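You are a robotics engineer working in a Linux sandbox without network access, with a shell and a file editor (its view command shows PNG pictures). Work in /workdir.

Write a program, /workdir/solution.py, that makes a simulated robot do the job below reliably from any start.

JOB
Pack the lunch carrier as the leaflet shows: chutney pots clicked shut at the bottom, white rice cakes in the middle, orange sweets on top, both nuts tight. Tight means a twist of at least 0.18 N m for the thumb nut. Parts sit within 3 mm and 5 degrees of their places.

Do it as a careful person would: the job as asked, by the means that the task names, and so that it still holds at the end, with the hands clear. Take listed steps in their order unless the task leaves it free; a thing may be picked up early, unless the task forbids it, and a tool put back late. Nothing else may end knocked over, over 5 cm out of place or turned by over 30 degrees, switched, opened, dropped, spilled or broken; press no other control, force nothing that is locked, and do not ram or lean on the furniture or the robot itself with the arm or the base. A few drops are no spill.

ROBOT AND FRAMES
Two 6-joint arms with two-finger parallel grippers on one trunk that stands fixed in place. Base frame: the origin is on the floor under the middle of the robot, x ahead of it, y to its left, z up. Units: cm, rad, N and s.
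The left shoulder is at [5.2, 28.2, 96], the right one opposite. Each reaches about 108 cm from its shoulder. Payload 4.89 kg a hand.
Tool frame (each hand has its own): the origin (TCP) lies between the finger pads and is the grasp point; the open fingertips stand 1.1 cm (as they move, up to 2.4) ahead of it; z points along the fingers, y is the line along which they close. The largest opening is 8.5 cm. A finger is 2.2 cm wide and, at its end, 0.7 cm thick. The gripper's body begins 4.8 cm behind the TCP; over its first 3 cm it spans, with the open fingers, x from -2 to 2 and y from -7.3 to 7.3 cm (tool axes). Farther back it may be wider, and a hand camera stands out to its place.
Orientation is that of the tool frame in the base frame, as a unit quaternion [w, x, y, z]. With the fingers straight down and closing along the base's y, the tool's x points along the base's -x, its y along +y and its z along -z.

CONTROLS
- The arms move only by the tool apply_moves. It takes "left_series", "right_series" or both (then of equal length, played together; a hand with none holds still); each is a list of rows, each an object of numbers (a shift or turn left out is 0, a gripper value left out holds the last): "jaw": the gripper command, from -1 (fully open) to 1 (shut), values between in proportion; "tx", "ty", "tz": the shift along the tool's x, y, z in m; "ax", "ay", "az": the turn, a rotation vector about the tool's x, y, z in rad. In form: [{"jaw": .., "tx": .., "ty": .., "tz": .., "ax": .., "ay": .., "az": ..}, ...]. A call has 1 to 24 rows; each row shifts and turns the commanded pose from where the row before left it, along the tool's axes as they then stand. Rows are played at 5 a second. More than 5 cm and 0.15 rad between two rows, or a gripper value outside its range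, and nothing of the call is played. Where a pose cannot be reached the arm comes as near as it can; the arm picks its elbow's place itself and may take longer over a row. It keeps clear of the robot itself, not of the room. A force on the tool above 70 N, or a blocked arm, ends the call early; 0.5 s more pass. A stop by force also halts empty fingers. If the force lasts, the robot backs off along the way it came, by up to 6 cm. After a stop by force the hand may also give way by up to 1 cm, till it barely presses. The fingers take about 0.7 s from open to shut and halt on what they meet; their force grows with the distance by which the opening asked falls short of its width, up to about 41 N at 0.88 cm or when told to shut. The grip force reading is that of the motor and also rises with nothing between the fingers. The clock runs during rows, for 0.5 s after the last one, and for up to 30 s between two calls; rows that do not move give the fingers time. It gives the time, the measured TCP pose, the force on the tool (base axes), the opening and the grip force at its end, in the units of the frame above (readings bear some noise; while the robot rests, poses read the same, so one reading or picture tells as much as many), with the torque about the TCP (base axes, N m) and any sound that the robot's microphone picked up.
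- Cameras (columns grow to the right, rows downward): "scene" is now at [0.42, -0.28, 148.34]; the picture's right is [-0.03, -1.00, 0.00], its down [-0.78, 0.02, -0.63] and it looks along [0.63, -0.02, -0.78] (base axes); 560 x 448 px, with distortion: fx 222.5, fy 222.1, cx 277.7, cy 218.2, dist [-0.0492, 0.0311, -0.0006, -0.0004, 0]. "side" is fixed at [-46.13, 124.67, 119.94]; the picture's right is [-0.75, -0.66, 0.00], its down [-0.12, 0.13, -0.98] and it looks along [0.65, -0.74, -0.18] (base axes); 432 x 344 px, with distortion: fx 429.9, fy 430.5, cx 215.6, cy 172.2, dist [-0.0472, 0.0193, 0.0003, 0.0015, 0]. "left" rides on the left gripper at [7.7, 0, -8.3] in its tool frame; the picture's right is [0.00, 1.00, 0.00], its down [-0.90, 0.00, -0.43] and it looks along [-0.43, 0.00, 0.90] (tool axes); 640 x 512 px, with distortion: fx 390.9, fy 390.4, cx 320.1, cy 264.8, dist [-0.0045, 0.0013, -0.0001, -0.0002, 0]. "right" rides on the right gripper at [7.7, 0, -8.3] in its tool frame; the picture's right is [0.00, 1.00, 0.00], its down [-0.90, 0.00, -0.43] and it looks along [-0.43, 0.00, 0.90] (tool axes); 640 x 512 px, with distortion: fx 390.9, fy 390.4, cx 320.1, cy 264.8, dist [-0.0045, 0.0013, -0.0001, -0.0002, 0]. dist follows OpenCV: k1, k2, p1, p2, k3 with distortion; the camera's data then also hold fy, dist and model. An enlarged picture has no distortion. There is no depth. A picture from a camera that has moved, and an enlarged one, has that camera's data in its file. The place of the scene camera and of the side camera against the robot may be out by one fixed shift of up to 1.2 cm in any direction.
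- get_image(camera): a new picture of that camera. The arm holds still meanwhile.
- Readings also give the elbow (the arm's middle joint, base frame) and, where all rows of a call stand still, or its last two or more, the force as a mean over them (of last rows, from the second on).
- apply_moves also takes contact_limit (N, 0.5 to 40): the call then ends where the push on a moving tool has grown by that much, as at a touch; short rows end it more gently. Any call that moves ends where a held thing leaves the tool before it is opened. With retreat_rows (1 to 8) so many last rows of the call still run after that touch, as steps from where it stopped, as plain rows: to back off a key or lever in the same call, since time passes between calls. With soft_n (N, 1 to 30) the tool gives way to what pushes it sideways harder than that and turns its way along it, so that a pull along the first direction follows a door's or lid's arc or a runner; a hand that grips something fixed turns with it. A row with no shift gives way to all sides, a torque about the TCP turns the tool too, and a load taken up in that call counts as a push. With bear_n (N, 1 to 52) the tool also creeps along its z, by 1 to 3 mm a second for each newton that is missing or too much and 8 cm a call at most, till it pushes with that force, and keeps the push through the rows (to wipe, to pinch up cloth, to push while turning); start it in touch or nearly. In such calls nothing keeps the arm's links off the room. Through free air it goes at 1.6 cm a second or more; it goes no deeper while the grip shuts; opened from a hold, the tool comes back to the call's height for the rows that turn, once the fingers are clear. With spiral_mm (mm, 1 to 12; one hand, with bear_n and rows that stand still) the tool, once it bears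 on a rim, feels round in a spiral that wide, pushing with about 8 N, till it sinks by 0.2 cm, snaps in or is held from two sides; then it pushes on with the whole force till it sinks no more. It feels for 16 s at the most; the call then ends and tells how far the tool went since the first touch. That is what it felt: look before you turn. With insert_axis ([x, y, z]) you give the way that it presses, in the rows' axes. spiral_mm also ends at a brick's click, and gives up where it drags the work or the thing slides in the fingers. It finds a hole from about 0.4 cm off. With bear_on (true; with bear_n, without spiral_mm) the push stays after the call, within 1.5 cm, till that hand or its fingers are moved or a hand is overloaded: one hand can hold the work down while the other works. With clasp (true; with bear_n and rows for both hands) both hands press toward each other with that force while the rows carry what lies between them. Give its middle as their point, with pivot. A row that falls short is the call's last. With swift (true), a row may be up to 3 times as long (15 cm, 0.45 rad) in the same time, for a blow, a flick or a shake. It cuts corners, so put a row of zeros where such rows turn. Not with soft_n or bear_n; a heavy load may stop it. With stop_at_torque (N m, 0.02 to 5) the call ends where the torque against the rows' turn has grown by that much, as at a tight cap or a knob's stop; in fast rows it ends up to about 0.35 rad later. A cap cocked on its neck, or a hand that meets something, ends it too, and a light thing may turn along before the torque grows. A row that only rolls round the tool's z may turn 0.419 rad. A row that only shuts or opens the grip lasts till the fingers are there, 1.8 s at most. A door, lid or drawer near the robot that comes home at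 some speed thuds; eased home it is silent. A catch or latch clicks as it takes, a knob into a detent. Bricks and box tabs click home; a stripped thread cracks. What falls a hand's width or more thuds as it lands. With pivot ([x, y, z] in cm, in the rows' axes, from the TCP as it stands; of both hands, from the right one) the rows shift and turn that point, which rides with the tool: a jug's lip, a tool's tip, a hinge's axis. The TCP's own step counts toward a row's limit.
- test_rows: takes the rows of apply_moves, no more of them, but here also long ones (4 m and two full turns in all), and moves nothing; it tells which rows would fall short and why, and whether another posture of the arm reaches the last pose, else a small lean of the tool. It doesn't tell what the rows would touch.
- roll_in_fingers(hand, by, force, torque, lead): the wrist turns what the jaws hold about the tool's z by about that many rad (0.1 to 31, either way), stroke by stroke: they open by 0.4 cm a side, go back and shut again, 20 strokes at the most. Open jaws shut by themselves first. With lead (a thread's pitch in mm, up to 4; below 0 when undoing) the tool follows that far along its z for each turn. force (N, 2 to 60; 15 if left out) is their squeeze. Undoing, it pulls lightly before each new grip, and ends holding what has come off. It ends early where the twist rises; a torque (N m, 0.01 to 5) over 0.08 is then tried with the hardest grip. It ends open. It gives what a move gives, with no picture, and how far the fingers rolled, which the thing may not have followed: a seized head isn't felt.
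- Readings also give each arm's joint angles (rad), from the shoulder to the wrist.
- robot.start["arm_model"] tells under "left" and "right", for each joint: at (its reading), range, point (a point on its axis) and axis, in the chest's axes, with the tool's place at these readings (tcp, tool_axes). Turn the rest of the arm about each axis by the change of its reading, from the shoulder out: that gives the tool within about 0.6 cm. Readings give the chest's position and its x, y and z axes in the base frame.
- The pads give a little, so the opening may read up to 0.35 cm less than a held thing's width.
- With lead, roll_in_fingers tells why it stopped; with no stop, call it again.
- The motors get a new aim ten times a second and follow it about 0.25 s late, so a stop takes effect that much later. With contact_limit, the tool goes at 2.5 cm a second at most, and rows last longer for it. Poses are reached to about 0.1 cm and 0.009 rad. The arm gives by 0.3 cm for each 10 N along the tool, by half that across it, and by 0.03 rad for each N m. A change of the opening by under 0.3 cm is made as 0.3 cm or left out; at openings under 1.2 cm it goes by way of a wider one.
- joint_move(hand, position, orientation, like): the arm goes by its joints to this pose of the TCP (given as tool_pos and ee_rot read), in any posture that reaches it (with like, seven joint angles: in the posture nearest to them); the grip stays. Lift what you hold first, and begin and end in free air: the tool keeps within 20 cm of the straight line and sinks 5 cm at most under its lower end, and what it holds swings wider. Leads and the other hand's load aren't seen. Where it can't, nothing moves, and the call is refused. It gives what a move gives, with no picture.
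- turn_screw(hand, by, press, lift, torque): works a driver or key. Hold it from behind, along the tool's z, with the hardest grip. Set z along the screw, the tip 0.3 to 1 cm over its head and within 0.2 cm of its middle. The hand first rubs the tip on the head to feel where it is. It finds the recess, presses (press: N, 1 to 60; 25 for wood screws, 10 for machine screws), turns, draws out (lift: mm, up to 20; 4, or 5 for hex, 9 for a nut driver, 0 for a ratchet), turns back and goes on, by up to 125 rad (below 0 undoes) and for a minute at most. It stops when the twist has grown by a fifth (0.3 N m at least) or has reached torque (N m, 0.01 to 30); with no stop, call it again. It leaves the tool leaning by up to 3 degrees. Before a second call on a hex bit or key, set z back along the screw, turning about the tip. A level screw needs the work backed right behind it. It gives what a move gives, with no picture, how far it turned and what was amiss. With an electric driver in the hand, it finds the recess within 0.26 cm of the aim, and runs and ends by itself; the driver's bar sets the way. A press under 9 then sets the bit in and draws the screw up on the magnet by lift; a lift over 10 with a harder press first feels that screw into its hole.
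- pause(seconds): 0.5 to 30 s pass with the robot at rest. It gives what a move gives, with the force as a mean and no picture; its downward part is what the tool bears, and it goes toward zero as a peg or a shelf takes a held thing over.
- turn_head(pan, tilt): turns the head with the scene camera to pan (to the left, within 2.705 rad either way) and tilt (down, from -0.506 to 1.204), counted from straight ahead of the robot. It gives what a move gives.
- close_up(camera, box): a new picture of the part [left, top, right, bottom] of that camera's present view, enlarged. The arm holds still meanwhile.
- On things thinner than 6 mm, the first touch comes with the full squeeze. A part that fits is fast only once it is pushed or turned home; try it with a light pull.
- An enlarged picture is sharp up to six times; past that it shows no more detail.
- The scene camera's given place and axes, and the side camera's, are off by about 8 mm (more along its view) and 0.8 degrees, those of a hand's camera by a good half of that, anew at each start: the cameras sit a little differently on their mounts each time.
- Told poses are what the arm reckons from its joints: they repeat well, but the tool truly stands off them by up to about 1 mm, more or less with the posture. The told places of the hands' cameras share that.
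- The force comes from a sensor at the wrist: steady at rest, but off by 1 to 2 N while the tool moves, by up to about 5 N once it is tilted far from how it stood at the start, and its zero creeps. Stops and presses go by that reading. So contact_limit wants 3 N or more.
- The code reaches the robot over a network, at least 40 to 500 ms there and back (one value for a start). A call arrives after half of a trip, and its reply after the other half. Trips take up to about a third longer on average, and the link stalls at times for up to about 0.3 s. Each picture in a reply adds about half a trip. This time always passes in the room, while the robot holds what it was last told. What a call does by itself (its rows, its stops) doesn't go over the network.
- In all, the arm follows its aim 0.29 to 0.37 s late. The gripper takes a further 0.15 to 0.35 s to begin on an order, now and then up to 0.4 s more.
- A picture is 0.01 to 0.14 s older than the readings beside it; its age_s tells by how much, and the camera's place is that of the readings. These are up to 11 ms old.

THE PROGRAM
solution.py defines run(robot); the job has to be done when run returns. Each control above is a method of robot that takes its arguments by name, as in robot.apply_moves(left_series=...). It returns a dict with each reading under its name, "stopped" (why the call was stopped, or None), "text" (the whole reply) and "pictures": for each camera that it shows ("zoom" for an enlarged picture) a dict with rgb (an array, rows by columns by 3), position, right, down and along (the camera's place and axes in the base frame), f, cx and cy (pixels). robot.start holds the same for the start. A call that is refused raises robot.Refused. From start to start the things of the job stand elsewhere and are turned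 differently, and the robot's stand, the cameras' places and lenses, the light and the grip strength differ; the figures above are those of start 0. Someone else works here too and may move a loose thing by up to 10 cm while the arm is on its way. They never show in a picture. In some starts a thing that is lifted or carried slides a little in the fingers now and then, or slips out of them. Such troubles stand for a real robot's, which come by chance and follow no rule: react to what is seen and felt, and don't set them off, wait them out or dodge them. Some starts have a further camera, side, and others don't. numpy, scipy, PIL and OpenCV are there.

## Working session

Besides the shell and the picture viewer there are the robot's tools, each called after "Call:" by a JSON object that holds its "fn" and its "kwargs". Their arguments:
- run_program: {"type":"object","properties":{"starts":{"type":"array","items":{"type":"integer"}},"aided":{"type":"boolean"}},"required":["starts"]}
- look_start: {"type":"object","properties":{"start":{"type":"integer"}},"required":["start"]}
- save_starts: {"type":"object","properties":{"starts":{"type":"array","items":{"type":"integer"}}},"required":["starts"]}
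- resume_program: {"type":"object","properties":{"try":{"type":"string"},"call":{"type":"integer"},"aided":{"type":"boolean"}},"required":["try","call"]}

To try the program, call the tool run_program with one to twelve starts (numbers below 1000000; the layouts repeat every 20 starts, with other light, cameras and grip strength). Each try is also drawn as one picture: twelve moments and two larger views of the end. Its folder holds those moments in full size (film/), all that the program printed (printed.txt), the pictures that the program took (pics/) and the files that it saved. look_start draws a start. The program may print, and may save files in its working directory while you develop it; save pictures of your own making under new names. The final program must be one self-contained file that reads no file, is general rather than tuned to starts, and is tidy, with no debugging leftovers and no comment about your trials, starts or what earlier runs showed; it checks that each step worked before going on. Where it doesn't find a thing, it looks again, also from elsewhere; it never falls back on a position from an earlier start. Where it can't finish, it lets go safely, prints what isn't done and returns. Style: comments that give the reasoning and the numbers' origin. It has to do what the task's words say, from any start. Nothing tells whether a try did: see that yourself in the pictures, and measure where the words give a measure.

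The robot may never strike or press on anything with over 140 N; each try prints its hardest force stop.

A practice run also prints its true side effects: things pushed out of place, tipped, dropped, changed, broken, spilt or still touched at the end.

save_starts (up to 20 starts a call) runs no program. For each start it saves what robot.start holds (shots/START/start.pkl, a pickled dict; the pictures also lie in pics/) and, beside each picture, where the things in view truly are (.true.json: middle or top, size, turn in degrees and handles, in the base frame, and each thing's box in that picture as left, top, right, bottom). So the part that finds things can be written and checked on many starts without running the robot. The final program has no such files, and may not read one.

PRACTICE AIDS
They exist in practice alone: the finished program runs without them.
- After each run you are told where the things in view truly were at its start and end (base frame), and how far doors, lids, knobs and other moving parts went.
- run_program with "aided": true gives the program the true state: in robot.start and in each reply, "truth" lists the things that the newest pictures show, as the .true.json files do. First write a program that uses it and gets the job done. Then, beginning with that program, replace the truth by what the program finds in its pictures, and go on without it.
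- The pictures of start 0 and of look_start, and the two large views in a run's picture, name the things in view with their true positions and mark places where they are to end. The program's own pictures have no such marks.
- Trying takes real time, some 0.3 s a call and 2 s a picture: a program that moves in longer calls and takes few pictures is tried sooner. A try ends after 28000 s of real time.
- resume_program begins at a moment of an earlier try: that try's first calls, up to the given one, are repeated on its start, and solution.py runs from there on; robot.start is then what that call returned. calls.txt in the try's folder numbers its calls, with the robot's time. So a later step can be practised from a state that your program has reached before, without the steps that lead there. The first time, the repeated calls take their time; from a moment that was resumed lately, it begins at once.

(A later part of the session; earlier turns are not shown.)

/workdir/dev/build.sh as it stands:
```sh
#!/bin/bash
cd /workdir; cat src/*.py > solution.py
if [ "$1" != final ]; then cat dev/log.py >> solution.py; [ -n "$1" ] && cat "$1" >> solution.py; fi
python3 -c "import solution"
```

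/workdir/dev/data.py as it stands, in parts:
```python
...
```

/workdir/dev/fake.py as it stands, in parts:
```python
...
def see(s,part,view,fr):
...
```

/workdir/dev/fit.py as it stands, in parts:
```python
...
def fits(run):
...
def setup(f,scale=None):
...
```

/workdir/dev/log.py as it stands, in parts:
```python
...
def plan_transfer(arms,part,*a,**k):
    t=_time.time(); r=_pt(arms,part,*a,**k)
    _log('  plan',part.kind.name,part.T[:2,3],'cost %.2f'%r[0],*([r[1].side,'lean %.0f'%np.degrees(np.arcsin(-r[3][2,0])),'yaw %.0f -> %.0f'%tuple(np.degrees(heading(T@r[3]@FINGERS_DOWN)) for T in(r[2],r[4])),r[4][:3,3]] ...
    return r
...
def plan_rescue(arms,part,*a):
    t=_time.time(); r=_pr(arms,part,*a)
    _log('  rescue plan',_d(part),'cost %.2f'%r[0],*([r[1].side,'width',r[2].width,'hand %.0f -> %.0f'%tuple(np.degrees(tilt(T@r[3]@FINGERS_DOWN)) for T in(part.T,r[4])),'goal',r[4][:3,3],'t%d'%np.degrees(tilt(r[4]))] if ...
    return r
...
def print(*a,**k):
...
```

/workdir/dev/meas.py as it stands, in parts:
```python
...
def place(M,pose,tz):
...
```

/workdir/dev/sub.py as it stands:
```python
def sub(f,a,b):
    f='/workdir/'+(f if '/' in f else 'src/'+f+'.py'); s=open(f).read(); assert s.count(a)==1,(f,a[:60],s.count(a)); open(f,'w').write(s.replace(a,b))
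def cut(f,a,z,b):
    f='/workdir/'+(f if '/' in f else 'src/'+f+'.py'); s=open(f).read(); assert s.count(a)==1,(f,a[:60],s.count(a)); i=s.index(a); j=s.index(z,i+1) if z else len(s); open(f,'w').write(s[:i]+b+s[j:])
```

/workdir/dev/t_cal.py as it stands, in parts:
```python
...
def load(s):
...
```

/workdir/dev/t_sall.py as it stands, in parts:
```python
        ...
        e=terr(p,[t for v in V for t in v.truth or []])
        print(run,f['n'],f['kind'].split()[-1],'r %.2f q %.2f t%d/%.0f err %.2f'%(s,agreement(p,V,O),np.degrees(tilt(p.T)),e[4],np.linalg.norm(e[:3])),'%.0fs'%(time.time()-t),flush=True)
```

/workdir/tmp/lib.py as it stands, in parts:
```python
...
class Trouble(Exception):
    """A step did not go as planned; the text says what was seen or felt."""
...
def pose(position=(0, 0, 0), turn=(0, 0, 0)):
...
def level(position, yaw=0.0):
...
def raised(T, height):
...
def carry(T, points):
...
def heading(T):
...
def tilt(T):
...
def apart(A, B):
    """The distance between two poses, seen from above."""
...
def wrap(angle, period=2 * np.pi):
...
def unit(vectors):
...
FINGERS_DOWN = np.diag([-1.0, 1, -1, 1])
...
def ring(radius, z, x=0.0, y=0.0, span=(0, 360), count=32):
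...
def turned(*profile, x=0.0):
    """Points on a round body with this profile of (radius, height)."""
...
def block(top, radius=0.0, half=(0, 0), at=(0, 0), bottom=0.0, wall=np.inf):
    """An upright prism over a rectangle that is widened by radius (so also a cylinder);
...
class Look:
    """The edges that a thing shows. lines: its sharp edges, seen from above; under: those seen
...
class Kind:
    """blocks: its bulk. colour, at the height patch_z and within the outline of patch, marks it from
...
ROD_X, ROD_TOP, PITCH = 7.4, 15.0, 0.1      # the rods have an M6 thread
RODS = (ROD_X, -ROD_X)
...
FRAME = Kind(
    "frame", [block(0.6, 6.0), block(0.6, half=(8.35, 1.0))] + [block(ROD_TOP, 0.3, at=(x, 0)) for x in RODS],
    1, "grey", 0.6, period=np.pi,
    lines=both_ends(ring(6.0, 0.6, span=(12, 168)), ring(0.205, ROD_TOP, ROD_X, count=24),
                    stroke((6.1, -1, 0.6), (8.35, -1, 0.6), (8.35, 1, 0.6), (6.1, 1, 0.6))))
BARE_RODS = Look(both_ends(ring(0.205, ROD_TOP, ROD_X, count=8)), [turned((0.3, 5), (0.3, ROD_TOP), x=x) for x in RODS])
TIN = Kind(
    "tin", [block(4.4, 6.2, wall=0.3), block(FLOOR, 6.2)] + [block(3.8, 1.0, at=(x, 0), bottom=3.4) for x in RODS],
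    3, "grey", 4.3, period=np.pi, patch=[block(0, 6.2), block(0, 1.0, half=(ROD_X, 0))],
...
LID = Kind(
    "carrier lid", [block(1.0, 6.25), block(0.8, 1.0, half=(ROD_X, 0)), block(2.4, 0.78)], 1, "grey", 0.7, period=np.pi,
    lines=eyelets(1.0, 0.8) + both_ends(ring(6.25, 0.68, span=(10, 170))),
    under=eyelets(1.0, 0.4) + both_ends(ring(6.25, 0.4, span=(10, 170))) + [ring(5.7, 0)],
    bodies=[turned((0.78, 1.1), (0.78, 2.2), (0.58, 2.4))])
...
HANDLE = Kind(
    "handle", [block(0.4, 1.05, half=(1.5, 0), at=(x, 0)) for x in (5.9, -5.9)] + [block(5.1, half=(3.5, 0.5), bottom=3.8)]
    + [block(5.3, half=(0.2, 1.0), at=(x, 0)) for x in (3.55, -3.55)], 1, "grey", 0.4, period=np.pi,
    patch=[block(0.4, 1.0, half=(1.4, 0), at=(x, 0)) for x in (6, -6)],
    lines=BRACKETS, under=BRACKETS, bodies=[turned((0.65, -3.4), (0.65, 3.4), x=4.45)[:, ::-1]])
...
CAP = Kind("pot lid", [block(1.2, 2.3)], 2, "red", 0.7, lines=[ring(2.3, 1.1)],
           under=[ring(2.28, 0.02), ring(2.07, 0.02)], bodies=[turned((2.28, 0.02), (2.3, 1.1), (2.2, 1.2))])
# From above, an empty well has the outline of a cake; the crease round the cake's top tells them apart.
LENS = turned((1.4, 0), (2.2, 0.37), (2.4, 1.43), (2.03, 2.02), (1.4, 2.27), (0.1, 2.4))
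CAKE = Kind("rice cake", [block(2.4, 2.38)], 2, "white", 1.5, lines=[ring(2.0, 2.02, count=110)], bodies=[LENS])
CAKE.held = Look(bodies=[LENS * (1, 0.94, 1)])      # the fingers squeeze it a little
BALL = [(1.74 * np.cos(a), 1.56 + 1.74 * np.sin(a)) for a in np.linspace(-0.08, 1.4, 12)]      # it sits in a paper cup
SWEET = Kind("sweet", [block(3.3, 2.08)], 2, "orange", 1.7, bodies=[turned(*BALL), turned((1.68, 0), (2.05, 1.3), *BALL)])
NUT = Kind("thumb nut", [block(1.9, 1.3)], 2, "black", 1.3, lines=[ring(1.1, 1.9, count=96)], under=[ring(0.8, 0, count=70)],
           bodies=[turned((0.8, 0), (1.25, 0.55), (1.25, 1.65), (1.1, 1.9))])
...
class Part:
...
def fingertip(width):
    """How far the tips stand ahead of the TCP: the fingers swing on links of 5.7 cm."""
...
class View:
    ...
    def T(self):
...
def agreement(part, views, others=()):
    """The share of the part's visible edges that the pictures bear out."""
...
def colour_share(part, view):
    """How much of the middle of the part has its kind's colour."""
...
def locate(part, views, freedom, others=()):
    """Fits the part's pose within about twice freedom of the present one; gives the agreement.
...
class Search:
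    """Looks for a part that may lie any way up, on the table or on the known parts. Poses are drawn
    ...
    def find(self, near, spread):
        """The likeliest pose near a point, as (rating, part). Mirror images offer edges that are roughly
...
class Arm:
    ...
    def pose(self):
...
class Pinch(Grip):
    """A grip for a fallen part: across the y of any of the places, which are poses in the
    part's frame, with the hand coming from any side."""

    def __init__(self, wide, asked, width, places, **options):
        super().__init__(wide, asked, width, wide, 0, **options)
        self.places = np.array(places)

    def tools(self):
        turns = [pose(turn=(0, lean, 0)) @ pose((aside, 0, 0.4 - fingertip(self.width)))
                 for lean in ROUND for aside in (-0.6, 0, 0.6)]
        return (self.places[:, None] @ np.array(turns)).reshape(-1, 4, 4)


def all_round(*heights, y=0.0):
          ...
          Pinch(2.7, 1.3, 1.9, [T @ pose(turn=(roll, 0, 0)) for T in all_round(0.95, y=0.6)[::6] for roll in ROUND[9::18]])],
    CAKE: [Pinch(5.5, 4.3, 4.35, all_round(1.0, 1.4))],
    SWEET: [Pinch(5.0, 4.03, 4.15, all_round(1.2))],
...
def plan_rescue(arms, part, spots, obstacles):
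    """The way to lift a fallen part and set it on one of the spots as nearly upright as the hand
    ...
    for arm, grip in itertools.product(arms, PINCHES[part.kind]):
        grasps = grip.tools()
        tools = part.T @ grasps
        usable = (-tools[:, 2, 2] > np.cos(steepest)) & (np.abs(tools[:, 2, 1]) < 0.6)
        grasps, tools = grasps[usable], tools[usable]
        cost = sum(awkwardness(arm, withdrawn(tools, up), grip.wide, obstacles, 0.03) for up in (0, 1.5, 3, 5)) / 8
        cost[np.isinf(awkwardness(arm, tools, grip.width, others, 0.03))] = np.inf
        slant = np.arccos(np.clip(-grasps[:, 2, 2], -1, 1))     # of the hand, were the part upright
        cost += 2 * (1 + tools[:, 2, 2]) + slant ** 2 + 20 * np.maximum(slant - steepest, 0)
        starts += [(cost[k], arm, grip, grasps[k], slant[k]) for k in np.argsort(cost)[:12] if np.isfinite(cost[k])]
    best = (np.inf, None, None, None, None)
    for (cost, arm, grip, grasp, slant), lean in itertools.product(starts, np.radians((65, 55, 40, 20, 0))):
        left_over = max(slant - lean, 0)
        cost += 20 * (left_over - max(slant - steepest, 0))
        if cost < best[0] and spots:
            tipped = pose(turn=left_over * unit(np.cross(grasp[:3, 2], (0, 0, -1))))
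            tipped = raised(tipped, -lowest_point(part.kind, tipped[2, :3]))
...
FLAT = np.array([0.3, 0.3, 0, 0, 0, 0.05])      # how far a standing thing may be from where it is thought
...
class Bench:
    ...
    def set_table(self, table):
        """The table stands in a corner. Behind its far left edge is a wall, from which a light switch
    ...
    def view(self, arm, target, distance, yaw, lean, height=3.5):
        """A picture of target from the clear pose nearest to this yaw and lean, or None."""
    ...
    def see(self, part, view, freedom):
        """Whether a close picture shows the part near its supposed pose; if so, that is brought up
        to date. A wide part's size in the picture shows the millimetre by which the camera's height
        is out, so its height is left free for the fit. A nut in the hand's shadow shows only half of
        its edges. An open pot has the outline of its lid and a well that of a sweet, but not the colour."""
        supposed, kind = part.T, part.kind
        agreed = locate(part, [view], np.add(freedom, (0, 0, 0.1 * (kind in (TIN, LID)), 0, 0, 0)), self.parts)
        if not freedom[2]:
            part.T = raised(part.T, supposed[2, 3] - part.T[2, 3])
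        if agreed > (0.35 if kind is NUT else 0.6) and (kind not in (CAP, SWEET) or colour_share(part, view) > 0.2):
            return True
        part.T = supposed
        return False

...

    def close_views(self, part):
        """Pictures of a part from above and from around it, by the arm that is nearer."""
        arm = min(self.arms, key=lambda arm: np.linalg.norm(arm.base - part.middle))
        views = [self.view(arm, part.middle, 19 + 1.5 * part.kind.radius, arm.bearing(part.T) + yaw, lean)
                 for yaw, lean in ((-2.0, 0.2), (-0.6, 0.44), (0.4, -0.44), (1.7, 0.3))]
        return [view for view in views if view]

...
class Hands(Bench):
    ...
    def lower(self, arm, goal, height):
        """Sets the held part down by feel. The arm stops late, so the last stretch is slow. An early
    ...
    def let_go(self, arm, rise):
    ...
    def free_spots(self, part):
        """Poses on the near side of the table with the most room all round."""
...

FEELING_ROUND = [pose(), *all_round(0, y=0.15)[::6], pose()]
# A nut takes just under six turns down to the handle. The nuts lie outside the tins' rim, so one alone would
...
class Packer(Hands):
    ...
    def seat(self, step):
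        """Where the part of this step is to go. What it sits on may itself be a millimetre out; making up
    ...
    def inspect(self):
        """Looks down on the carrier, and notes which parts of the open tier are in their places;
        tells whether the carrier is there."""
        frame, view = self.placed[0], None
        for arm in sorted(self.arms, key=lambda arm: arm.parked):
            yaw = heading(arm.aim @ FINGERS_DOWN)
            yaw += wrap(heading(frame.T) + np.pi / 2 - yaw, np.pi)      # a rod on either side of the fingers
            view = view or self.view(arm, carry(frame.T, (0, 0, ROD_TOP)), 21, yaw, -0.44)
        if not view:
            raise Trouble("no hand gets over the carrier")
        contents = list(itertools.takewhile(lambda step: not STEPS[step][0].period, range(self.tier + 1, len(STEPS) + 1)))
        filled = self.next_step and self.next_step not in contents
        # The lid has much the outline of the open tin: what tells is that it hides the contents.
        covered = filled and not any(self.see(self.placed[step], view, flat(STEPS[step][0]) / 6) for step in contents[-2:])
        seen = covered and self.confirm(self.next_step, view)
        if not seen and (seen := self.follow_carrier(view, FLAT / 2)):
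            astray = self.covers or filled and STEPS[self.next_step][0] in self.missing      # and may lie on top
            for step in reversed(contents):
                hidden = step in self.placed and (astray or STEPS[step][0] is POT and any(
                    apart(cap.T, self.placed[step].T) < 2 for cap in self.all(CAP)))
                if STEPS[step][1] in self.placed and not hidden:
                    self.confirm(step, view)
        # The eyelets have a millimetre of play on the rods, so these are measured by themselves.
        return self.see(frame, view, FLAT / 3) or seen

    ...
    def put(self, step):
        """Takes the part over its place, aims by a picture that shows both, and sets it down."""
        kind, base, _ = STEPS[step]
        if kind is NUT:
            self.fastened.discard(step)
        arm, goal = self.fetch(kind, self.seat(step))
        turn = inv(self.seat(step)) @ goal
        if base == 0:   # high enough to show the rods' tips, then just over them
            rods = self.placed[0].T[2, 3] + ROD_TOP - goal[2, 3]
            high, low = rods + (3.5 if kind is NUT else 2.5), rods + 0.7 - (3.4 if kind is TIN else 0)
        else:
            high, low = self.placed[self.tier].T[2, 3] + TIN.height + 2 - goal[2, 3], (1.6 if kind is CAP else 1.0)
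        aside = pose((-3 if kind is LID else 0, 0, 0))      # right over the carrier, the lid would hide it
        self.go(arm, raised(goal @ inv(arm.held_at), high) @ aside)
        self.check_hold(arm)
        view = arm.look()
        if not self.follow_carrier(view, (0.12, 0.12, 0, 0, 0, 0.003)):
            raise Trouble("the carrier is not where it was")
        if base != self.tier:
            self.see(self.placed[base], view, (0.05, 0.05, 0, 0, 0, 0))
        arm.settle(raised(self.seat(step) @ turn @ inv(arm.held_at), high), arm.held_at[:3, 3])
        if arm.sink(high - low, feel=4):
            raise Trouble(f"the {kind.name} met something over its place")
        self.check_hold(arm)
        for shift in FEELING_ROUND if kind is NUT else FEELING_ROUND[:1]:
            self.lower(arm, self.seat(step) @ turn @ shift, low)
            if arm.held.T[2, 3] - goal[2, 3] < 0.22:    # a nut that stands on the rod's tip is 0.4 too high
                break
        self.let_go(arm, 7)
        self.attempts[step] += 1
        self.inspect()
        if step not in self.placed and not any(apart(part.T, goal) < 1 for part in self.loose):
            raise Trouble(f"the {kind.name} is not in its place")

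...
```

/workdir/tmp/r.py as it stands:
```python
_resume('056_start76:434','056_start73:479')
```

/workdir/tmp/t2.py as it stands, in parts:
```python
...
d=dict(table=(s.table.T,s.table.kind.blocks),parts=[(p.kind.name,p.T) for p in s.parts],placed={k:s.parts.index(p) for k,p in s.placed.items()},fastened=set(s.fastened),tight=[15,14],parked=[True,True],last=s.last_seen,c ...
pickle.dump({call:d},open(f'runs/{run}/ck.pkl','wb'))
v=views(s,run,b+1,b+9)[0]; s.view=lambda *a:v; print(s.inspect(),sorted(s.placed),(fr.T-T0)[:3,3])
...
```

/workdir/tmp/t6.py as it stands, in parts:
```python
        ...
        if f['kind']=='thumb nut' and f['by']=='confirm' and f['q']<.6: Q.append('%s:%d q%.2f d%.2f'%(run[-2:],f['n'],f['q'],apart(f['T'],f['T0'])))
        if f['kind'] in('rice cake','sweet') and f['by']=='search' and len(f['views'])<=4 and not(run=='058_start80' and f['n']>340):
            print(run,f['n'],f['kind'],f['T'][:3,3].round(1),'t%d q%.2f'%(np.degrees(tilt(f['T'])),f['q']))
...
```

```bash
cd /workdir && cat > tmp/t7.py <<'E'
import sys; sys.path.insert(0,'dev')
from fit import *
import collections
runs=[d[5:] for d in sorted(glob.glob('runs/04[5-9]*')+glob.glob('runs/05[078]_*')) if os.path.exists(d+'/fits.pkl')]
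Q=collections.defaultdict(list); A=[]; H=[]; S=[]
NEW=turned((1.4,0),(2.12,.25),(2.41,1.43),(2.03,2.02),(1.4,2.22),(.1,2.4))
for run in runs:
    for f in fits(run):
        if f['kind'] in('thumb nut','handle') and f['by'] in('reach','confirm','follow_carrier'): Q[f['kind'],f['by']].append(f['q'])
        if None in f['files']: continue
        if f['kind']=='carrier lid' and f['by']=='confirm' and f['q']>.6:
            p,V,O=setup(f); l=Part(LID,f['T']); O=[o for o in O if o.kind is not HANDLE]+[l]
            A.append(locate(Part(HANDLE,raised(l.T,.8)),V,FLAT,O))
        if f['kind']=='rice cake' and run[:3]=='058' and f['by'] in('check_hold','confirm','reach') and f['q']>.5:
            p,V,O=setup(f); p.look=Look(bodies=[NEW*(1,.94,1)]) if f['look']=='held' else Look(CAKE.standing.lines,[NEW])
            q=locate(p,V,f['freedom'],O); d=(p.T-f['T'])[:3,3]@V[0].T[:3,:3]; (H if f['look']=='held' else S).append((q-f['q'],*d))
for k,v in Q.items(): print(k,len(v),np.sort(v)[:14])
print('absent handle',len(A),np.sort(A)[::-1][:8])
for X in(H,S): print(len(X),np.mean(X,0).round(3).tolist(),np.std(X,0).round(3).tolist())
E
OMP_NUM_THREADS=1 python3 tmp/t7.py
```

```text
('handle', 'reach') 47 [0.67 0.88 0.89 0.89 0.9  0.9  0.91 0.91 0.91 0.91 0.92 0.92 0.92 0.92]
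('handle', 'confirm') 24 [0.85 0.86 0.87 0.87 0.88 0.89 0.89 0.89 0.89 0.89 0.91 0.91 0.91 0.91]
('thumb nut', 'reach') 154 [0.45 0.52 0.54 0.59 0.61 0.62 0.62 0.63 0.64 0.66 0.66 0.67 0.67 0.67]
('handle', 'follow_carrier') 167 [0.14 0.22 0.53 0.57 0.62 0.62 0.62 0.62 0.62 0.63 0.64 0.64 0.64 0.65]
('thumb nut', 'confirm') 192 [0.03 0.04 0.04 0.06 0.06 0.06 0.06 0.06 0.06 0.06 0.06 0.06 0.07 0.07]
absent handle 24 [0.19 0.18 0.17 0.15 0.15 0.15 0.15 0.15]
139 [-0.01, 0.001, -0.01, -0.015] [0.029, 0.012, 0.014, 0.03]
69 [0.005, -0.003, -0.001, -0.007] [0.023, 0.009, 0.009, 0.021]
```

```bash
cd /workdir && cat > tmp/e.py <<'E'
import sys; sys.path.insert(0,'dev')
from sub import *
sub('b_parts','''TIN = Kind(
    "tin",''','''# The tips' rings alone are easily mistaken for the highlights on them.
ROD_ENDS = Look(FRAME.standing.lines, [turned((0.3, ROD_TOP - 1.5), (0.3, ROD_TOP - 0.1), (0.205, ROD_TOP), x=x) for x in RODS])
TIN = Kind(
    "tin",''')
cut('b_parts','# From above, an empty well','CAKE.held','''# From above, an empty well has the outline of a cake; the crease round the cake's top tells them apart.
# The wider crease round its underside tells which way up it lies.
LENS = turned((1.4, 0), (2.12, 0.25), (2.41, 1.43), (2.03, 2.02), (1.4, 2.22), (0.1, 2.4))
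CAKE = Kind("rice cake", [block(2.4, 2.38)], 2, "white", 1.5, lines=[ring(2.0, 2.02, count=110)],
            under=[ring(2.12, 0.25, count=110)], bodies=[LENS])
''')
cut('e_plan','''    part's frame, with the hand coming from any side."""''','        return (self.places','''    part's frame, with the hand coming from any side. tip is how far the fingers reach past the place."""

    def __init__(self, wide, asked, width, places, tip=0.4, **options):
        super().__init__(wide, asked, width, wide, tip, **options)
        self.places = np.array(places)

    def tools(self):
        turns = [pose(turn=(0, lean, 0)) @ pose((aside, 0, self.tip - fingertip(self.width)))
                 for lean in ROUND for aside in (-0.6, 0, 0.6)]
''')
cut('e_plan','    CAKE: [Pinch(5.5','}\n','''    # So light a grip holds only where the food is widest.
    CAKE: [Pinch(5.5, 4.3, 4.35, all_round(1.35), tip) for tip in (0.5, 0.9)],
    SWEET: [Pinch(5.0, 4.03, 4.15, all_round(1.2), tip) for tip in (0.4, 0.7)],
''')
sub('e_plan','cost += 2 * (1 + tools[:, 2, 2]) + slant ** 2','cost += 2 * (2 + tools[:, 2, 2] - grip.tip) + slant ** 2')
cut('f_job','''        to date. A wide part's size''','''        part.T = supposed
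        return False''','''        to date. One picture tells little about depth: that is left free for the fit, since a wide part's size
        shows the millimetre by which the camera is out, but it is not believed. A nut in the hand's shadow shows
        only half of its edges, and so does the handle under the nuts. An open pot has the outline of its lid
        and a well that of a sweet, but not the colour."""
        supposed, kind = part.T, part.kind
        depth = unit(part.middle - view.T[:3, 3]) if freedom[2] else np.array([0, 0, 1])
        agreed = locate(part, [view], np.add(freedom, (0, 0, 0.1 * (kind in (TIN, LID)), 0, 0, 0)), self.parts)
        part.T = pose(depth * (depth @ (supposed - part.T)[:3, 3])) @ part.T
        if agreed > (0.4 if kind in (NUT, HANDLE) else 0.6) and (kind not in (CAP, SWEET) or colour_share(part, view) > 0.2):
            return True
''')
sub('f_job','''    def close_views(self, part):''','''    def find_rods(self, view):
        """The eyelets have a millimetre of play on the rods, so these are measured by themselves, starting
        from the eyelets' middles. Tells whether they show clearly."""
        frame, top = self.placed[0], self.placed[self.tier].T
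        frame.T = level((*top[:2, 3], frame.T[2, 3]), heading(frame.T) + wrap(heading(top) - heading(frame.T), np.pi))
        ends = Part(FRAME, frame.T, ROD_ENDS)
        agreed = locate(ends, [view], FLAT / 3, [part for part in self.parts if part is not frame])
        if agreed > 0.35:
            frame.T = ends.T
        return agreed > 0.6

    def close_views(self, part):''')
sub('g_pack','''        # The eyelets have a millimetre of play on the rods, so these are measured by themselves.
        return self.see(frame, view, FLAT / 3) or seen''','''        return self.find_rods(view) or seen''')
sub('g_pack','''        if base != self.tier:
            self.see''','''        if kind is NUT:
            self.find_rods(view)
        elif base != self.tier:
            self.see''')
cut('g_pack','        for shift in FEELING_ROUND if','        self.let_go(arm, 7)','''        for shift in FEELING_ROUND:
            self.lower(arm, self.seat(step) @ turn @ shift, low)
            if kind is not NUT or arm.held.T[2, 3] - goal[2, 3] < 0.22:     # on the rod's tip, a nut is 0.4 too high
                break
        else:
            raise Trouble("the thumb nut does not go onto its rod")
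''')
sub('g_pack','FEELING_ROUND = [pose(), *all_round(0, y=0.15)[::6], pose()]','FEELING_ROUND = [pose(), *all_round(0, y=0.15)[::6]]')
E
python3 tmp/e.py && dev/build.sh && cat dev/both.sh && OMP_NUM_THREADS=1 timeout 550 dev/both.sh dev/fake.py 2>&1 | cut -c1-150 | tail -24
```

```text
#!/bin/bash
export OMP_NUM_THREADS=1 OPENBLAS_NUM_THREADS=1; cd /workdir
python3 $1 $(seq 0 9) > tmp/a.txt 2>&1 & python3 $1 $(seq 10 19) > tmp/b.txt 2>&1; wait; cat tmp/a.txt tmp/b.txt
0 [4, 4]|tin R0 0.2|pot R0 1.4|pot R0 1.2|lid R0 2.5|lid R0 2.8|*hand L0 1.0|tin L0 0.2|cake R0 2.0|cake R0 2.0|tin L0 0.2|swee R0 2.0|swee R0 2.1|lid
1 [4, 4]|tin L0 0.2|pot R0 1.2|pot R0 1.5|lid R0 2.6|lid R10 2.8|*hand L0 0.4|tin L0 0.2|cake R0 2.0|cake R0 2.0|tin L0 0.2|swee R0 1.5|*swee R40 4.9|
2 [4, 4]|tin R0 0.2|pot R0 1.3|pot R0 1.6|lid L0 2.4|lid R0 2.5|*hand L0 0.3|tin L0 0.2|cake R0 2.0|cake R0 2.0|tin L0 0.2|swee R0 1.5|swee R0 1.7|lid
3 [4, 4]|tin L0 0.2|pot R0 1.3|pot R0 1.9|lid R0 2.3|lid R0 2.5|tin L0 0.2|cake R0 2.0|cake R0 2.2|tin L0 0.2|swee R0 1.5|swee R10 4.6|lid R0 0.5|hand
4 [4, 4]|tin L0 0.2|pot L0 1.3|pot R0 1.2|lid R0 2.4|lid R0 2.5|*hand L0 0.1|tin L0 0.2|cake R0 2.0|cake R0 2.1|tin L0 0.2|swee R0 1.5|swee R0 1.5|lid
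5 [4, 4]|tin L0 0.2|pot R0 1.5|pot R0 1.8|lid R0 2.4|lid R0 2.3|*hand L0 1.8|tin L0 0.2|cake R0 2.0|cake R0 2.0|tin L0 0.2|swee R0 1.5|swee R-10 2.9|l
6 [4, 4]|tin L0 0.2|pot R0 1.3|pot R0 1.3|lid R0 2.4|lid R0 2.5|*hand L0 0.0|tin L0 0.2|cake R0 2.0|cake R0 2.2|tin L0 0.2|swee R0 1.6|swee R0 1.6|lid
7 [4, 4]|tin R0 0.2|pot R0 1.3|pot R0 1.7|lid R0 2.4|lid R0 2.8|*hand L0 0.7|tin L0 0.2|cake R0 2.0|cake R0 2.0|tin L0 0.2|swee R0 2.0|swee R10 3.3|li
8 [4, 4]|tin L0 0.2|pot R0 1.3|pot R0 1.7|lid R0 2.6|lid R0 2.8|*hand L0 0.8|tin L0 0.2|cake R0 2.0|cake R0 2.0|tin L0 0.2|swee R0 1.5|swee R0 1.5|lid
9 [4, 4]|tin L0 0.2|pot R0 1.3|pot R0 1.6|lid R0 2.4|lid R0 2.9|*hand L0 0.2|tin L0 0.2|cake R0 2.0|cake R0 2.0|tin L0 0.2|swee R0 1.5|swee R-10 3.3|l
10 [4, 4]|tin R0 0.2|pot R0 1.3|pot R0 1.3|lid R0 2.3|lid L10 3.2|*hand L0 0.1|tin L0 0.2|cake R0 2.0|cake R0 2.0|tin L0 0.2|swee R0 1.5|swee R0 1.5|l
11 [4, 4]|tin L0 0.2|pot R0 1.3|pot R0 1.7|lid R0 2.6|lid R20 3.6|tin L0 0.2|cake R0 2.0|cake R0 2.0|tin L0 0.2|swee R0 1.5|swee R10 3.4|*lid R40 3.8|
12 [4, 4]|tin L0 0.2|pot R0 1.5|pot R0 1.7|lid R0 2.4|lid R0 2.4|*hand L0 0.2|tin L0 0.2|cake R0 2.0|cake R0 2.0|tin L0 0.2|swee R0 1.5|swee R10 3.7|l
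13 [4, 4]|tin L0 0.2|pot R0 1.3|pot R0 1.5|lid L0 2.4|lid R0 2.5|*hand L0 0.1|tin L0 0.2|cake R0 2.0|cake R0 2.0|tin L0 0.2|swee R0 1.6|swee R10 3.1|l
14 [4, 4]|tin L0 0.2|pot R0 2.1|pot R0 2.1|lid L0 2.4|lid R0 2.4|*hand L0 0.0|tin L0 0.2|cake R0 2.0|cake R0 2.0|tin L0 0.2|swee R0 1.5|swee R0 1.9|li
15 [4, 4]|*hand L0 0.2|tin L0 0.2|pot R0 1.5|pot R0 1.2|lid R0 2.3|lid R0 2.7|tin L0 0.2|cake R0 2.0|cake R0 2.0|tin L0 0.2|swee R10 3.0|swee R10 4.1|
16 [4, 4]|tin L0 0.2|pot R0 1.5|pot R0 1.6|lid R0 2.3|lid R0 2.6|*hand L0 0.6|tin L0 0.2|cake R0 2.0|cake R0 2.1|tin L0 0.2|swee R0 2.1|swee R0 2.2|li
17 [3, 3]|tin L0 0.2|pot R0 1.4|pot R0 1.3|lid R0 2.4|lid R20 3.8|*hand L0 0.4|tin L0 0.2|cake R0 2.0|cake R0 2.0|tin L0 0.2|swee R0 1.5|swee R10 3.2|
18 [4, 4]|tin L0 0.2|pot R0 1.3|pot R0 1.3|lid R0 2.4|lid R0 2.7|*hand L0 0.3|tin L0 0.2|cake R0 2.0|cake R0 2.0|tin L0 0.2|swee R0 2.6|swee R10 3.1|l
19 [4, 4]|tin L0 0.2|pot R0 1.2|pot R0 1.3|lid R0 2.4|lid R0 2.3|*hand L0 0.1|tin L0 0.2|cake R0 2.0|cake R0 2.0|tin L0 0.2|swee R0 2.8|swee R10 3.4|l
```

```bash
cd /workdir && cat > tmp/t7.py <<'E'
import sys; sys.path.insert(0,'dev')
from fit import *
import types
for run,ns in (('058_start80',(284,333,455,537)),('050_start37',(285,348,376))):
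  ck=pickle.load(open(f'runs/{run}/ck.pkl','rb')); d=ck[max(ck)]
  start=pickle.load(open(glob.glob('shots/0/start.pkl')[0],'rb'))
  for f in fits(run):
    if f['kind']=='rice cake' and f['by']=='search' and f['n'] in ns:
        p,V,O=setup(f); b=Packer(types.SimpleNamespace(start=start)); b.set_table(Part(Kind('table',d['table'][1]),d['table'][0]))
        r,q=Search(CAKE,V,O,b.table).find(f['T0'][:3,3],f['freedom']); b.parts=O+[q]
        print(run,f['n'],'r %.2f q %.2f'%(r,agreement(q,V,O)),q.middle,'t%.0f'%np.degrees(tilt(q.T)),end=' ')
        c,arm,grip,grasp,goal=plan_rescue(b.arms,q,b.free_spots(q),b.obstacles)
        print('cost %.2f'%c,*([arm.side,grip.tip,'hand %.0f -> %.0f'%tuple(np.degrees(tilt(T@grasp@FINGERS_DOWN)) for T in(q.T,goal)),'t%.0f'%np.degrees(tilt(goal)),'tip',carry(q.T@grasp,(0,0,fingertip(4.35)))-q.middle] if arm else []))
E
OMP_NUM_THREADS=1 python3 tmp/t7.py
```

```text
058_start80 284 r 1.09 q 0.91 [68.81 19.28 75.19] t168 cost 35.19 left 0.5 hand 51 -> 65 t75 tip [0.65 0.45 0.01]
058_start80 333 r 1.11 q 0.90 [68.79 19.2  75.19] t169 cost 34.96 left 0.9 hand 51 -> 65 t75 tip [ 0.86  0.69 -0.24]
058_start80 455 r 1.06 q 0.89 [68.72 19.05 75.18] t169 cost 35.06 left 0.9 hand 51 -> 65 t75 tip [ 0.86  0.69 -0.24]
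058_start80 537 r 1.10 q 0.90 [68.71 18.92 75.19] t169 cost 35.24 left 0.5 hand 51 -> 65 t75 tip [0.67 0.43 0.01]
050_start37 285 r 1.09 q 0.89 [ 85.39 -33.79  75.61] t0 cost 1.02 right 0.9 hand 0 -> 0 t0 tip [-0.53  0.28 -0.75]
050_start37 348 r 0.67 q 0.75 [ 78.65 -35.32  76.08] t22 cost 1.17 right 0.9 hand 12 -> 10 t0 tip [ 0.46  0.15 -0.85]
050_start37 376 r 0.97 q 0.85 [53.22 -0.09 75.25] t0 cost 0.96 right 0.9 hand 0 -> 0 t0 tip [-0.5  -0.33 -0.75]
```

```bash
cd /workdir && echo "_resume('058_start80:255')" > tmp/r.py && dev/build.sh tmp/r.py
```

```text
(no output)
```

Call:
{"fn": "resume_program", "kwargs": {"try": "058_start80", "call": 255}}

```text
start 80: the program ran to its end; ended at 1837 s after 657 calls; force stops 0; side effects: none; picture: runs/059_start80/film.png
truly, at the start (base frame, cm): carrier frame middle [72.5, -3.2, 81.5], turned -44.0 degrees; lunch tin middle [58.4, -14.7, 76.2], turned 44.0 degrees; lunch tin middle [45.0, -0.1, 76.2], turned -42.0 degrees; lunch tin middle [58.4, 11.1, 76.2], turned -41.0 degrees; carrier lid middle [96.8, -18.9, 75.2], turned -46.0 degrees; carrier handle middle [78.7, 4.2, 76.6], turned -43.0 degrees; chutney pot middle [75.0, -27.2, 75.7], turned -43.0 degrees; rice cake middle [77.8, -32.8, 75.6], turned 138.0 degrees; sweet ball middle [79.2, -43.6, 75.6], turned 32.0 degrees; chutney pot middle [77.4, -21.5, 75.7], turned 138.0 degrees; rice cake middle [83.2, -26.8, 75.6], turned 138.0 degrees; sweet ball middle [90.2, -32.8, 76.0], turned -122.0 degrees; pot lid middle [83.3, -13.0, 74.6], turned 128.0 degrees; thumb nut middle [66.0, 26.7, 74.9], turned -93.0 degrees; pot lid middle [88.9, -7.6, 74.6], turned 161.0 degrees; thumb nut middle [65.8, 18.8, 74.9], turned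 71.0 degrees
truly, at the end (base frame, cm): carrier frame middle [72.5, -3.1, 81.5], turned -45.0 degrees; lunch tin middle [72.6, -3.0, 76.8], turned -45.0 degrees; lunch tin middle [72.6, -3.0, 80.9], turned -44.0 degrees; lunch tin middle [72.5, -3.0, 85.0], turned -44.0 degrees; carrier lid middle [72.6, -3.0, 88.0], turned -45.0 degrees; carrier handle middle [72.6, -3.0, 90.2], turned -44.0 degrees; chutney pot middle [70.6, -5.1, 76.3], turned 52.0 degrees; rice cake middle [70.5, -5.2, 80.3], turned 173.0 degrees; sweet ball middle [70.5, -5.1, 84.8], turned 28.0 degrees; chutney pot middle [74.7, -0.9, 76.3], turned -98.0 degrees; rice cake middle [74.6, -0.9, 80.3], turned -62.0 degrees; sweet ball middle [74.6, -0.9, 84.8], turned -36.0 degrees; pot lid middle [74.7, -0.9, 77.4], turned 163.0 degrees; thumb nut middle [67.3, 2.1, 88.9], turned 176.0 degrees; pot lid middle [70.6, -5.1, 77.4], turned 123.0 degrees; thumb nut middle [77.8, -8.3, 88.9], turned -40.0 degrees
311 Trouble: out of reach.
912 The carrier is packed.
```

```bash
cd /workdir && sed -n '1,/PUT 9/p' runs/059_start80/log.txt | grep -v "get_i\|  plan " | cut -c1-165 | head -90
```

```text
 255    0.0 SURVEY
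 268  529.9      apply r  [86.12, -14.66, 104.69] F [-0.5, 1.1, 0.1] Mz -0.01 w 8.53 g 0.0  
 275  538.2 TAKE_STOCK
 275  538.2   found 17 frame[72.6 -3.2 74. ] leaflet[86.  4. 74.] tray[ 80.5 -29.8  74. ] tin[58.4 11.1 74. ] carrier lid[ 96.7 -18.9  74. ] handle[ 55.1 -18.   74. 
 275  538.2 EXAMINE thumb nut
 284  576.1   search thumb nut[63.9 19.5 74. ]t1 near [63.82 19.43 74.97] views 4 score 0.79 q 0.79  7s
 284  576.1   examined True thumb nut[63.8 19.5 74. ]
 286  586.8   fit follow_carrier tin q 0.98 moved [ 0.01 -0.03  0.03] [0.  0.  0.1] 
 286  586.8   fit confirm rice cake q 0.42 moved [0.01 0.11 0.  ] [0. 0. 0.] 
 286  586.8   fit confirm rice cake q 0.46 moved [ 0.01 -0.15  0.  ] [0. 0. 0.] 
 286  586.8   fit find_rods frame q 0.81 moved [ 0.01 -0.05  0.  ] [ 0.  0. -0.] 
 286  586.8   placed 0 1 2 3 4 5 6
 286  586.8   search rice cake[68.6 19.  76.5]t167 near [74.71 -1.14 96.61] views 8 score 0.57 q 0.91  19s
 286  586.8 EXAMINE rice cake
 295  626.3   search rice cake[68.6 19.1 76.4]t168 near [68.79 19.24 75.29] views 4 score 1.07 q 0.89  6s
 295  626.3   examined True rice cake[68.6 19.1 76.4]t168
 295  626.3 RESCUE rice cake
 295  626.3   rescue plan rice cake[68.6 19.1 76.4]t168 cost 35.19 left width 4.35 hand 51 -> 65 goal [46.13 -0.13 76.  ] t74 2.1s
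 296  636.7      apply l  [67.66, 14.97, 86.67] F [0.7, 0.2, -0.1] Mz 0.01 w 5.48 g 0.1  
 299  645.2   fit reach rice cake q 0.98 moved [ 0.03  0.05 -0.44] [ 0.  0. -0.] 
 301  649.9      apply l {'contact_limit': 5} [68.09, 18.66, 76.54] F [-1.5, -1.7, -1.0] Mz 0.07 w 5.48 g 0.0  
 302  651.9      apply l  [68.08, 18.65, 76.57] F [-1.7, -1.6, -0.3] Mz 0.07 w 4.43 g 1.7  
 307  667.0      apply l {'contact_limit': 4} [45.77, -0.38, 76.81] F [-1.4, -1.5, -2.1] Mz 0.03 w 4.43 g 1.7  
 308  669.6      apply l {'contact_limit': 3} [45.78, -0.41, 76.27] F [-1.6, -1.6, -2.2] Mz 0.03 w 4.4 g 1.6  the force on the tool changed by as much as was as
 309  671.0      apply l  [45.79, -0.41, 76.28] F [-1.6, -1.7, -1.7] Mz 0.03 w 5.48 g 0.1  
 310  672.8 EXAMINE rice cake
 311  674.3 !! TROUBLE in examine out of reach
 311  674.3 !! PRINT Trouble: out of reach.
 311  674.3 EMPTY_HAND
 312  675.5      apply l  [45.91, -0.36, 82.5] F [-2.0, -1.2, -2.5] Mz -0.04 w 6.08 g 0.1  
 313  677.4 SURVEY
 315  683.3      apply l  [84.14, -0.03, 104.76] F [0.0, 0.4, -0.1] Mz 0.03 w 8.53 g 0.2  
 331  708.8 TAKE_STOCK
 331  708.8   found 17 frame[72.5 -3.2 74. ] leaflet[86.   4.1 74. ] tray[ 80.5 -29.9  74. ] tin[58.4 11.1 74. ] carrier lid[ 96.7 -18.9  74. ] handle[ 55.1 -18.   7
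 333  731.9   fit follow_carrier tin q 0.96 moved [-0.01  0.02  0.02] [ 0.  0. -0.] 
 333  731.9   fit confirm rice cake q 0.46 moved [ 0.03 -0.07  0.  ] [0. 0. 0.] 
 333  731.9   fit confirm rice cake q 0.40 moved [ 0.17 -0.11  0.  ] [0. 0. 0.] 
 333  731.9   fit find_rods frame q 0.83 moved [ 0.02 -0.05  0.  ] [0. 0. 0.] 
 333  731.9   placed 0 1 2 3 4 5 6
 333  731.9   search rice cake[47.7  1.3 76.4]t81 near [47.06  0.62 76.07] views 8 score 0.09 q 0.69  22s
 333  731.9 EXAMINE rice cake
 342  777.2   search rice cake[46.1 -0.  76. ]t75 near [46.76  0.59 76.6 ] views 4 score 0.47 q 0.68  8s
 342  777.2   examined True rice cake[46.1 -0.  76. ]t75
 342  777.2 RESCUE rice cake
 342  777.2   rescue plan rice cake[46.1 -0.  76. ]t75 cost 2.46 right width 4.35 hand 36 -> 40 goal [43.13  2.87 74.02] t0 3.0s
 343  790.9      apply r  [41.21, -47.27, 110.12] F [-0.6, 0.8, 0.0] Mz 0.02 w 5.51 g 0.1  
 347  801.8   fit reach rice cake q 0.80 moved [ 0.21 -0.08  0.12] [ 0. -0. -0.] 
 351  808.9      apply r {'contact_limit': 5} [48.26, 1.73, 77.35] F [-1.2, -1.3, 1.7] Mz 0.05 w 5.51 g 0.1  
 352  810.7      apply r  [48.27, 1.73, 77.39] F [-1.0, -1.2, 2.6] Mz 0.05 w 4.35 g 2.9  
 357  821.9      apply r {'contact_limit': 4} [42.6, 2.44, 77.34] F [-1.7, 3.0, 0.0] Mz -0.35 w 4.35 g 2.3  
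 358  824.3      apply r {'contact_limit': 3} [42.59, 2.43, 76.99] F [-2.1, 2.2, -0.6] Mz -0.33 w 4.35 g 3.2  the force on the tool changed by as much as was as
 359  825.8      apply r  [42.6, 2.44, 77.0] F [-2.0, 2.4, -0.6] Mz -0.33 w 5.51 g 0.1  
 360  827.6 EXAMINE rice cake
 369  849.0   search rice cake[43.1  2.9 74.1] near [43.13  2.87 75.22] views 4 score 0.80 q 0.79  7s
 369  849.0   examined True rice cake[43.1  2.9 74. ]
 371  859.5   fit follow_carrier tin q 0.98 moved [ 0.04 -0.06  0.03] [0. 0. 0.] 
 371  859.5   fit find_rods frame q 0.76 moved [ 0.   -0.04  0.  ] [0. 0. 0.] 
 371  859.5   placed 0 1 2 3 4 5 6
 371  859.5 PUT 7
 372  861.6      apply r  [41.36, -47.46, 109.76] F [-2.0, 0.5, 0.4] Mz 0.04 w 5.99 g 0.0  
 376  872.6   fit reach rice cake q 0.74 moved [0.13 0.01 0.  ] [ 0.  0. -0.] 
 378  877.2      apply r {'contact_limit': 5} [43.21, 2.93, 76.77] F [-2.1, 0.3, 0.6] Mz 0.03 w 5.99 g 0.0  
 379  879.0      apply r  [43.22, 2.93, 76.81] F [-1.8, 0.1, 1.3] Mz 0.04 w 4.4 g 2.9  
 380  879.0   fit check_hold rice cake q 0.84 moved [-0.06 -0.05  0.  ] [ 0.  0. -0.] 
 380  879.0   fit check_hold rice cake q 0.88 moved [-0.12 -0.04  0.06] [ 0.  0. -0.] 
 384  888.3   fit check_hold rice cake q 0.85 moved [-0.03  0.    0.  ] [ 0. -0. -0.] 
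 384  888.3   fit check_hold rice cake q 0.90 moved [-0.07  0.    0.03] [ 0. -0. -0.] 
 385  888.3   fit follow_carrier tin q 0.95 moved [-0.02  0.07  0.01] [ 0.  0. -0.] 
 387  893.7      apply r {'contact_limit': 4} [74.73, -0.94, 83.03] F [-1.5, 0.3, -0.1] Mz 0.04 w 4.4 g 1.9  
 388  893.7   fit check_hold rice cake q 0.76 moved [ 0.03 -0.01  0.  ] [0. 0. 0.] 
 388  893.7   fit check_hold rice cake q 0.76 moved [-0.   -0.01  0.05] [0. 0. 0.] 
 390  896.8      apply r {'contact_limit': 4} [74.75, -0.95, 82.4] F [-1.6, 0.1, -0.1] Mz 0.03 w 4.4 g 2.2  
 391  899.2      apply r {'contact_limit': 3} [74.66, -0.91, 81.92] F [-1.4, 0.3, -0.1] Mz 0.04 w 4.4 g 3.0  
 392  900.7      apply r  [74.66, -0.91, 81.93] F [-1.5, 0.4, 0.0] Mz 0.03 w 5.37 g 0.0  
 395  906.4      apply r  [73.0, -2.34, 99.8] F [-1.1, 0.2, -0.4] Mz 0.08 w 8.53 g 0.1  
 396  906.4   fit follow_carrier tin q 0.96 moved [-0.01 -0.02 -0.  ] [0. 0. 0.] 
 396  906.4   fit confirm rice cake q 0.45 moved [ 0.04 -0.07  0.  ] [ 0.  0. -0.] 
 396  906.4   fit confirm rice cake q 0.93 moved [-0.05 -0.02  0.  ] [ 0.  0. -0.] 
 396  906.4   fit find_rods frame q 0.80 moved [ 0.   -0.05  0.  ] [ 0.  0. -0.] 
 396  906.4   placed 0 1 2 3 4 5 6 7
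 396  906.4 PUT 8
 397  908.8      apply r  [73.0, -2.34, 99.8] F [-0.9, 0.1, -0.2] Mz 0.07 w 6.05 g 0.0  
 399  913.2   fit reach rice cake q 0.76 moved [ 0.09 -0.    0.  ] [0. 0. 0.] 
 401  917.9      apply r {'contact_limit': 5} [77.9, -32.78, 77.34] F [-1.5, 0.0, 0.2] Mz 0.03 w 6.05 g 0.1  
 402  920.0      apply r  [77.9, -32.78, 77.37] F [-1.5, 0.0, 1.1] Mz 0.03 w 4.35 g 2.7  
 403  920.0   fit check_hold rice cake q 0.88 moved [-0.05  0.    0.  ] [0. 0. 0.] 
 403  920.0   fit check_hold rice cake q 0.93 moved [-0.12  0.01  0.06] [0. 0. 0.] 
 406  925.9   fit check_hold rice cake q 0.74 moved [-0.01 -0.03  0.  ] [0. 0. 0.] 
 406  925.9   fit check_hold rice cake q 0.77 moved [-0.04 -0.05  0.04] [0. 0. 0.] 
 407  925.9   fit follow_carrier tin q 0.91 moved [ 0.04  0.02 -0.02] [ 0.  0. -0.] 
```

```bash
cd /workdir && dev/build.sh && cp -r src dev/src_059 && grep -n "^ *311 \|^ *56 " runs/059_start80/calls.txt | cut -c1-300
```

```text
56:56 135.1 s apply_moves
311:311 674.3 s apply_moves
```

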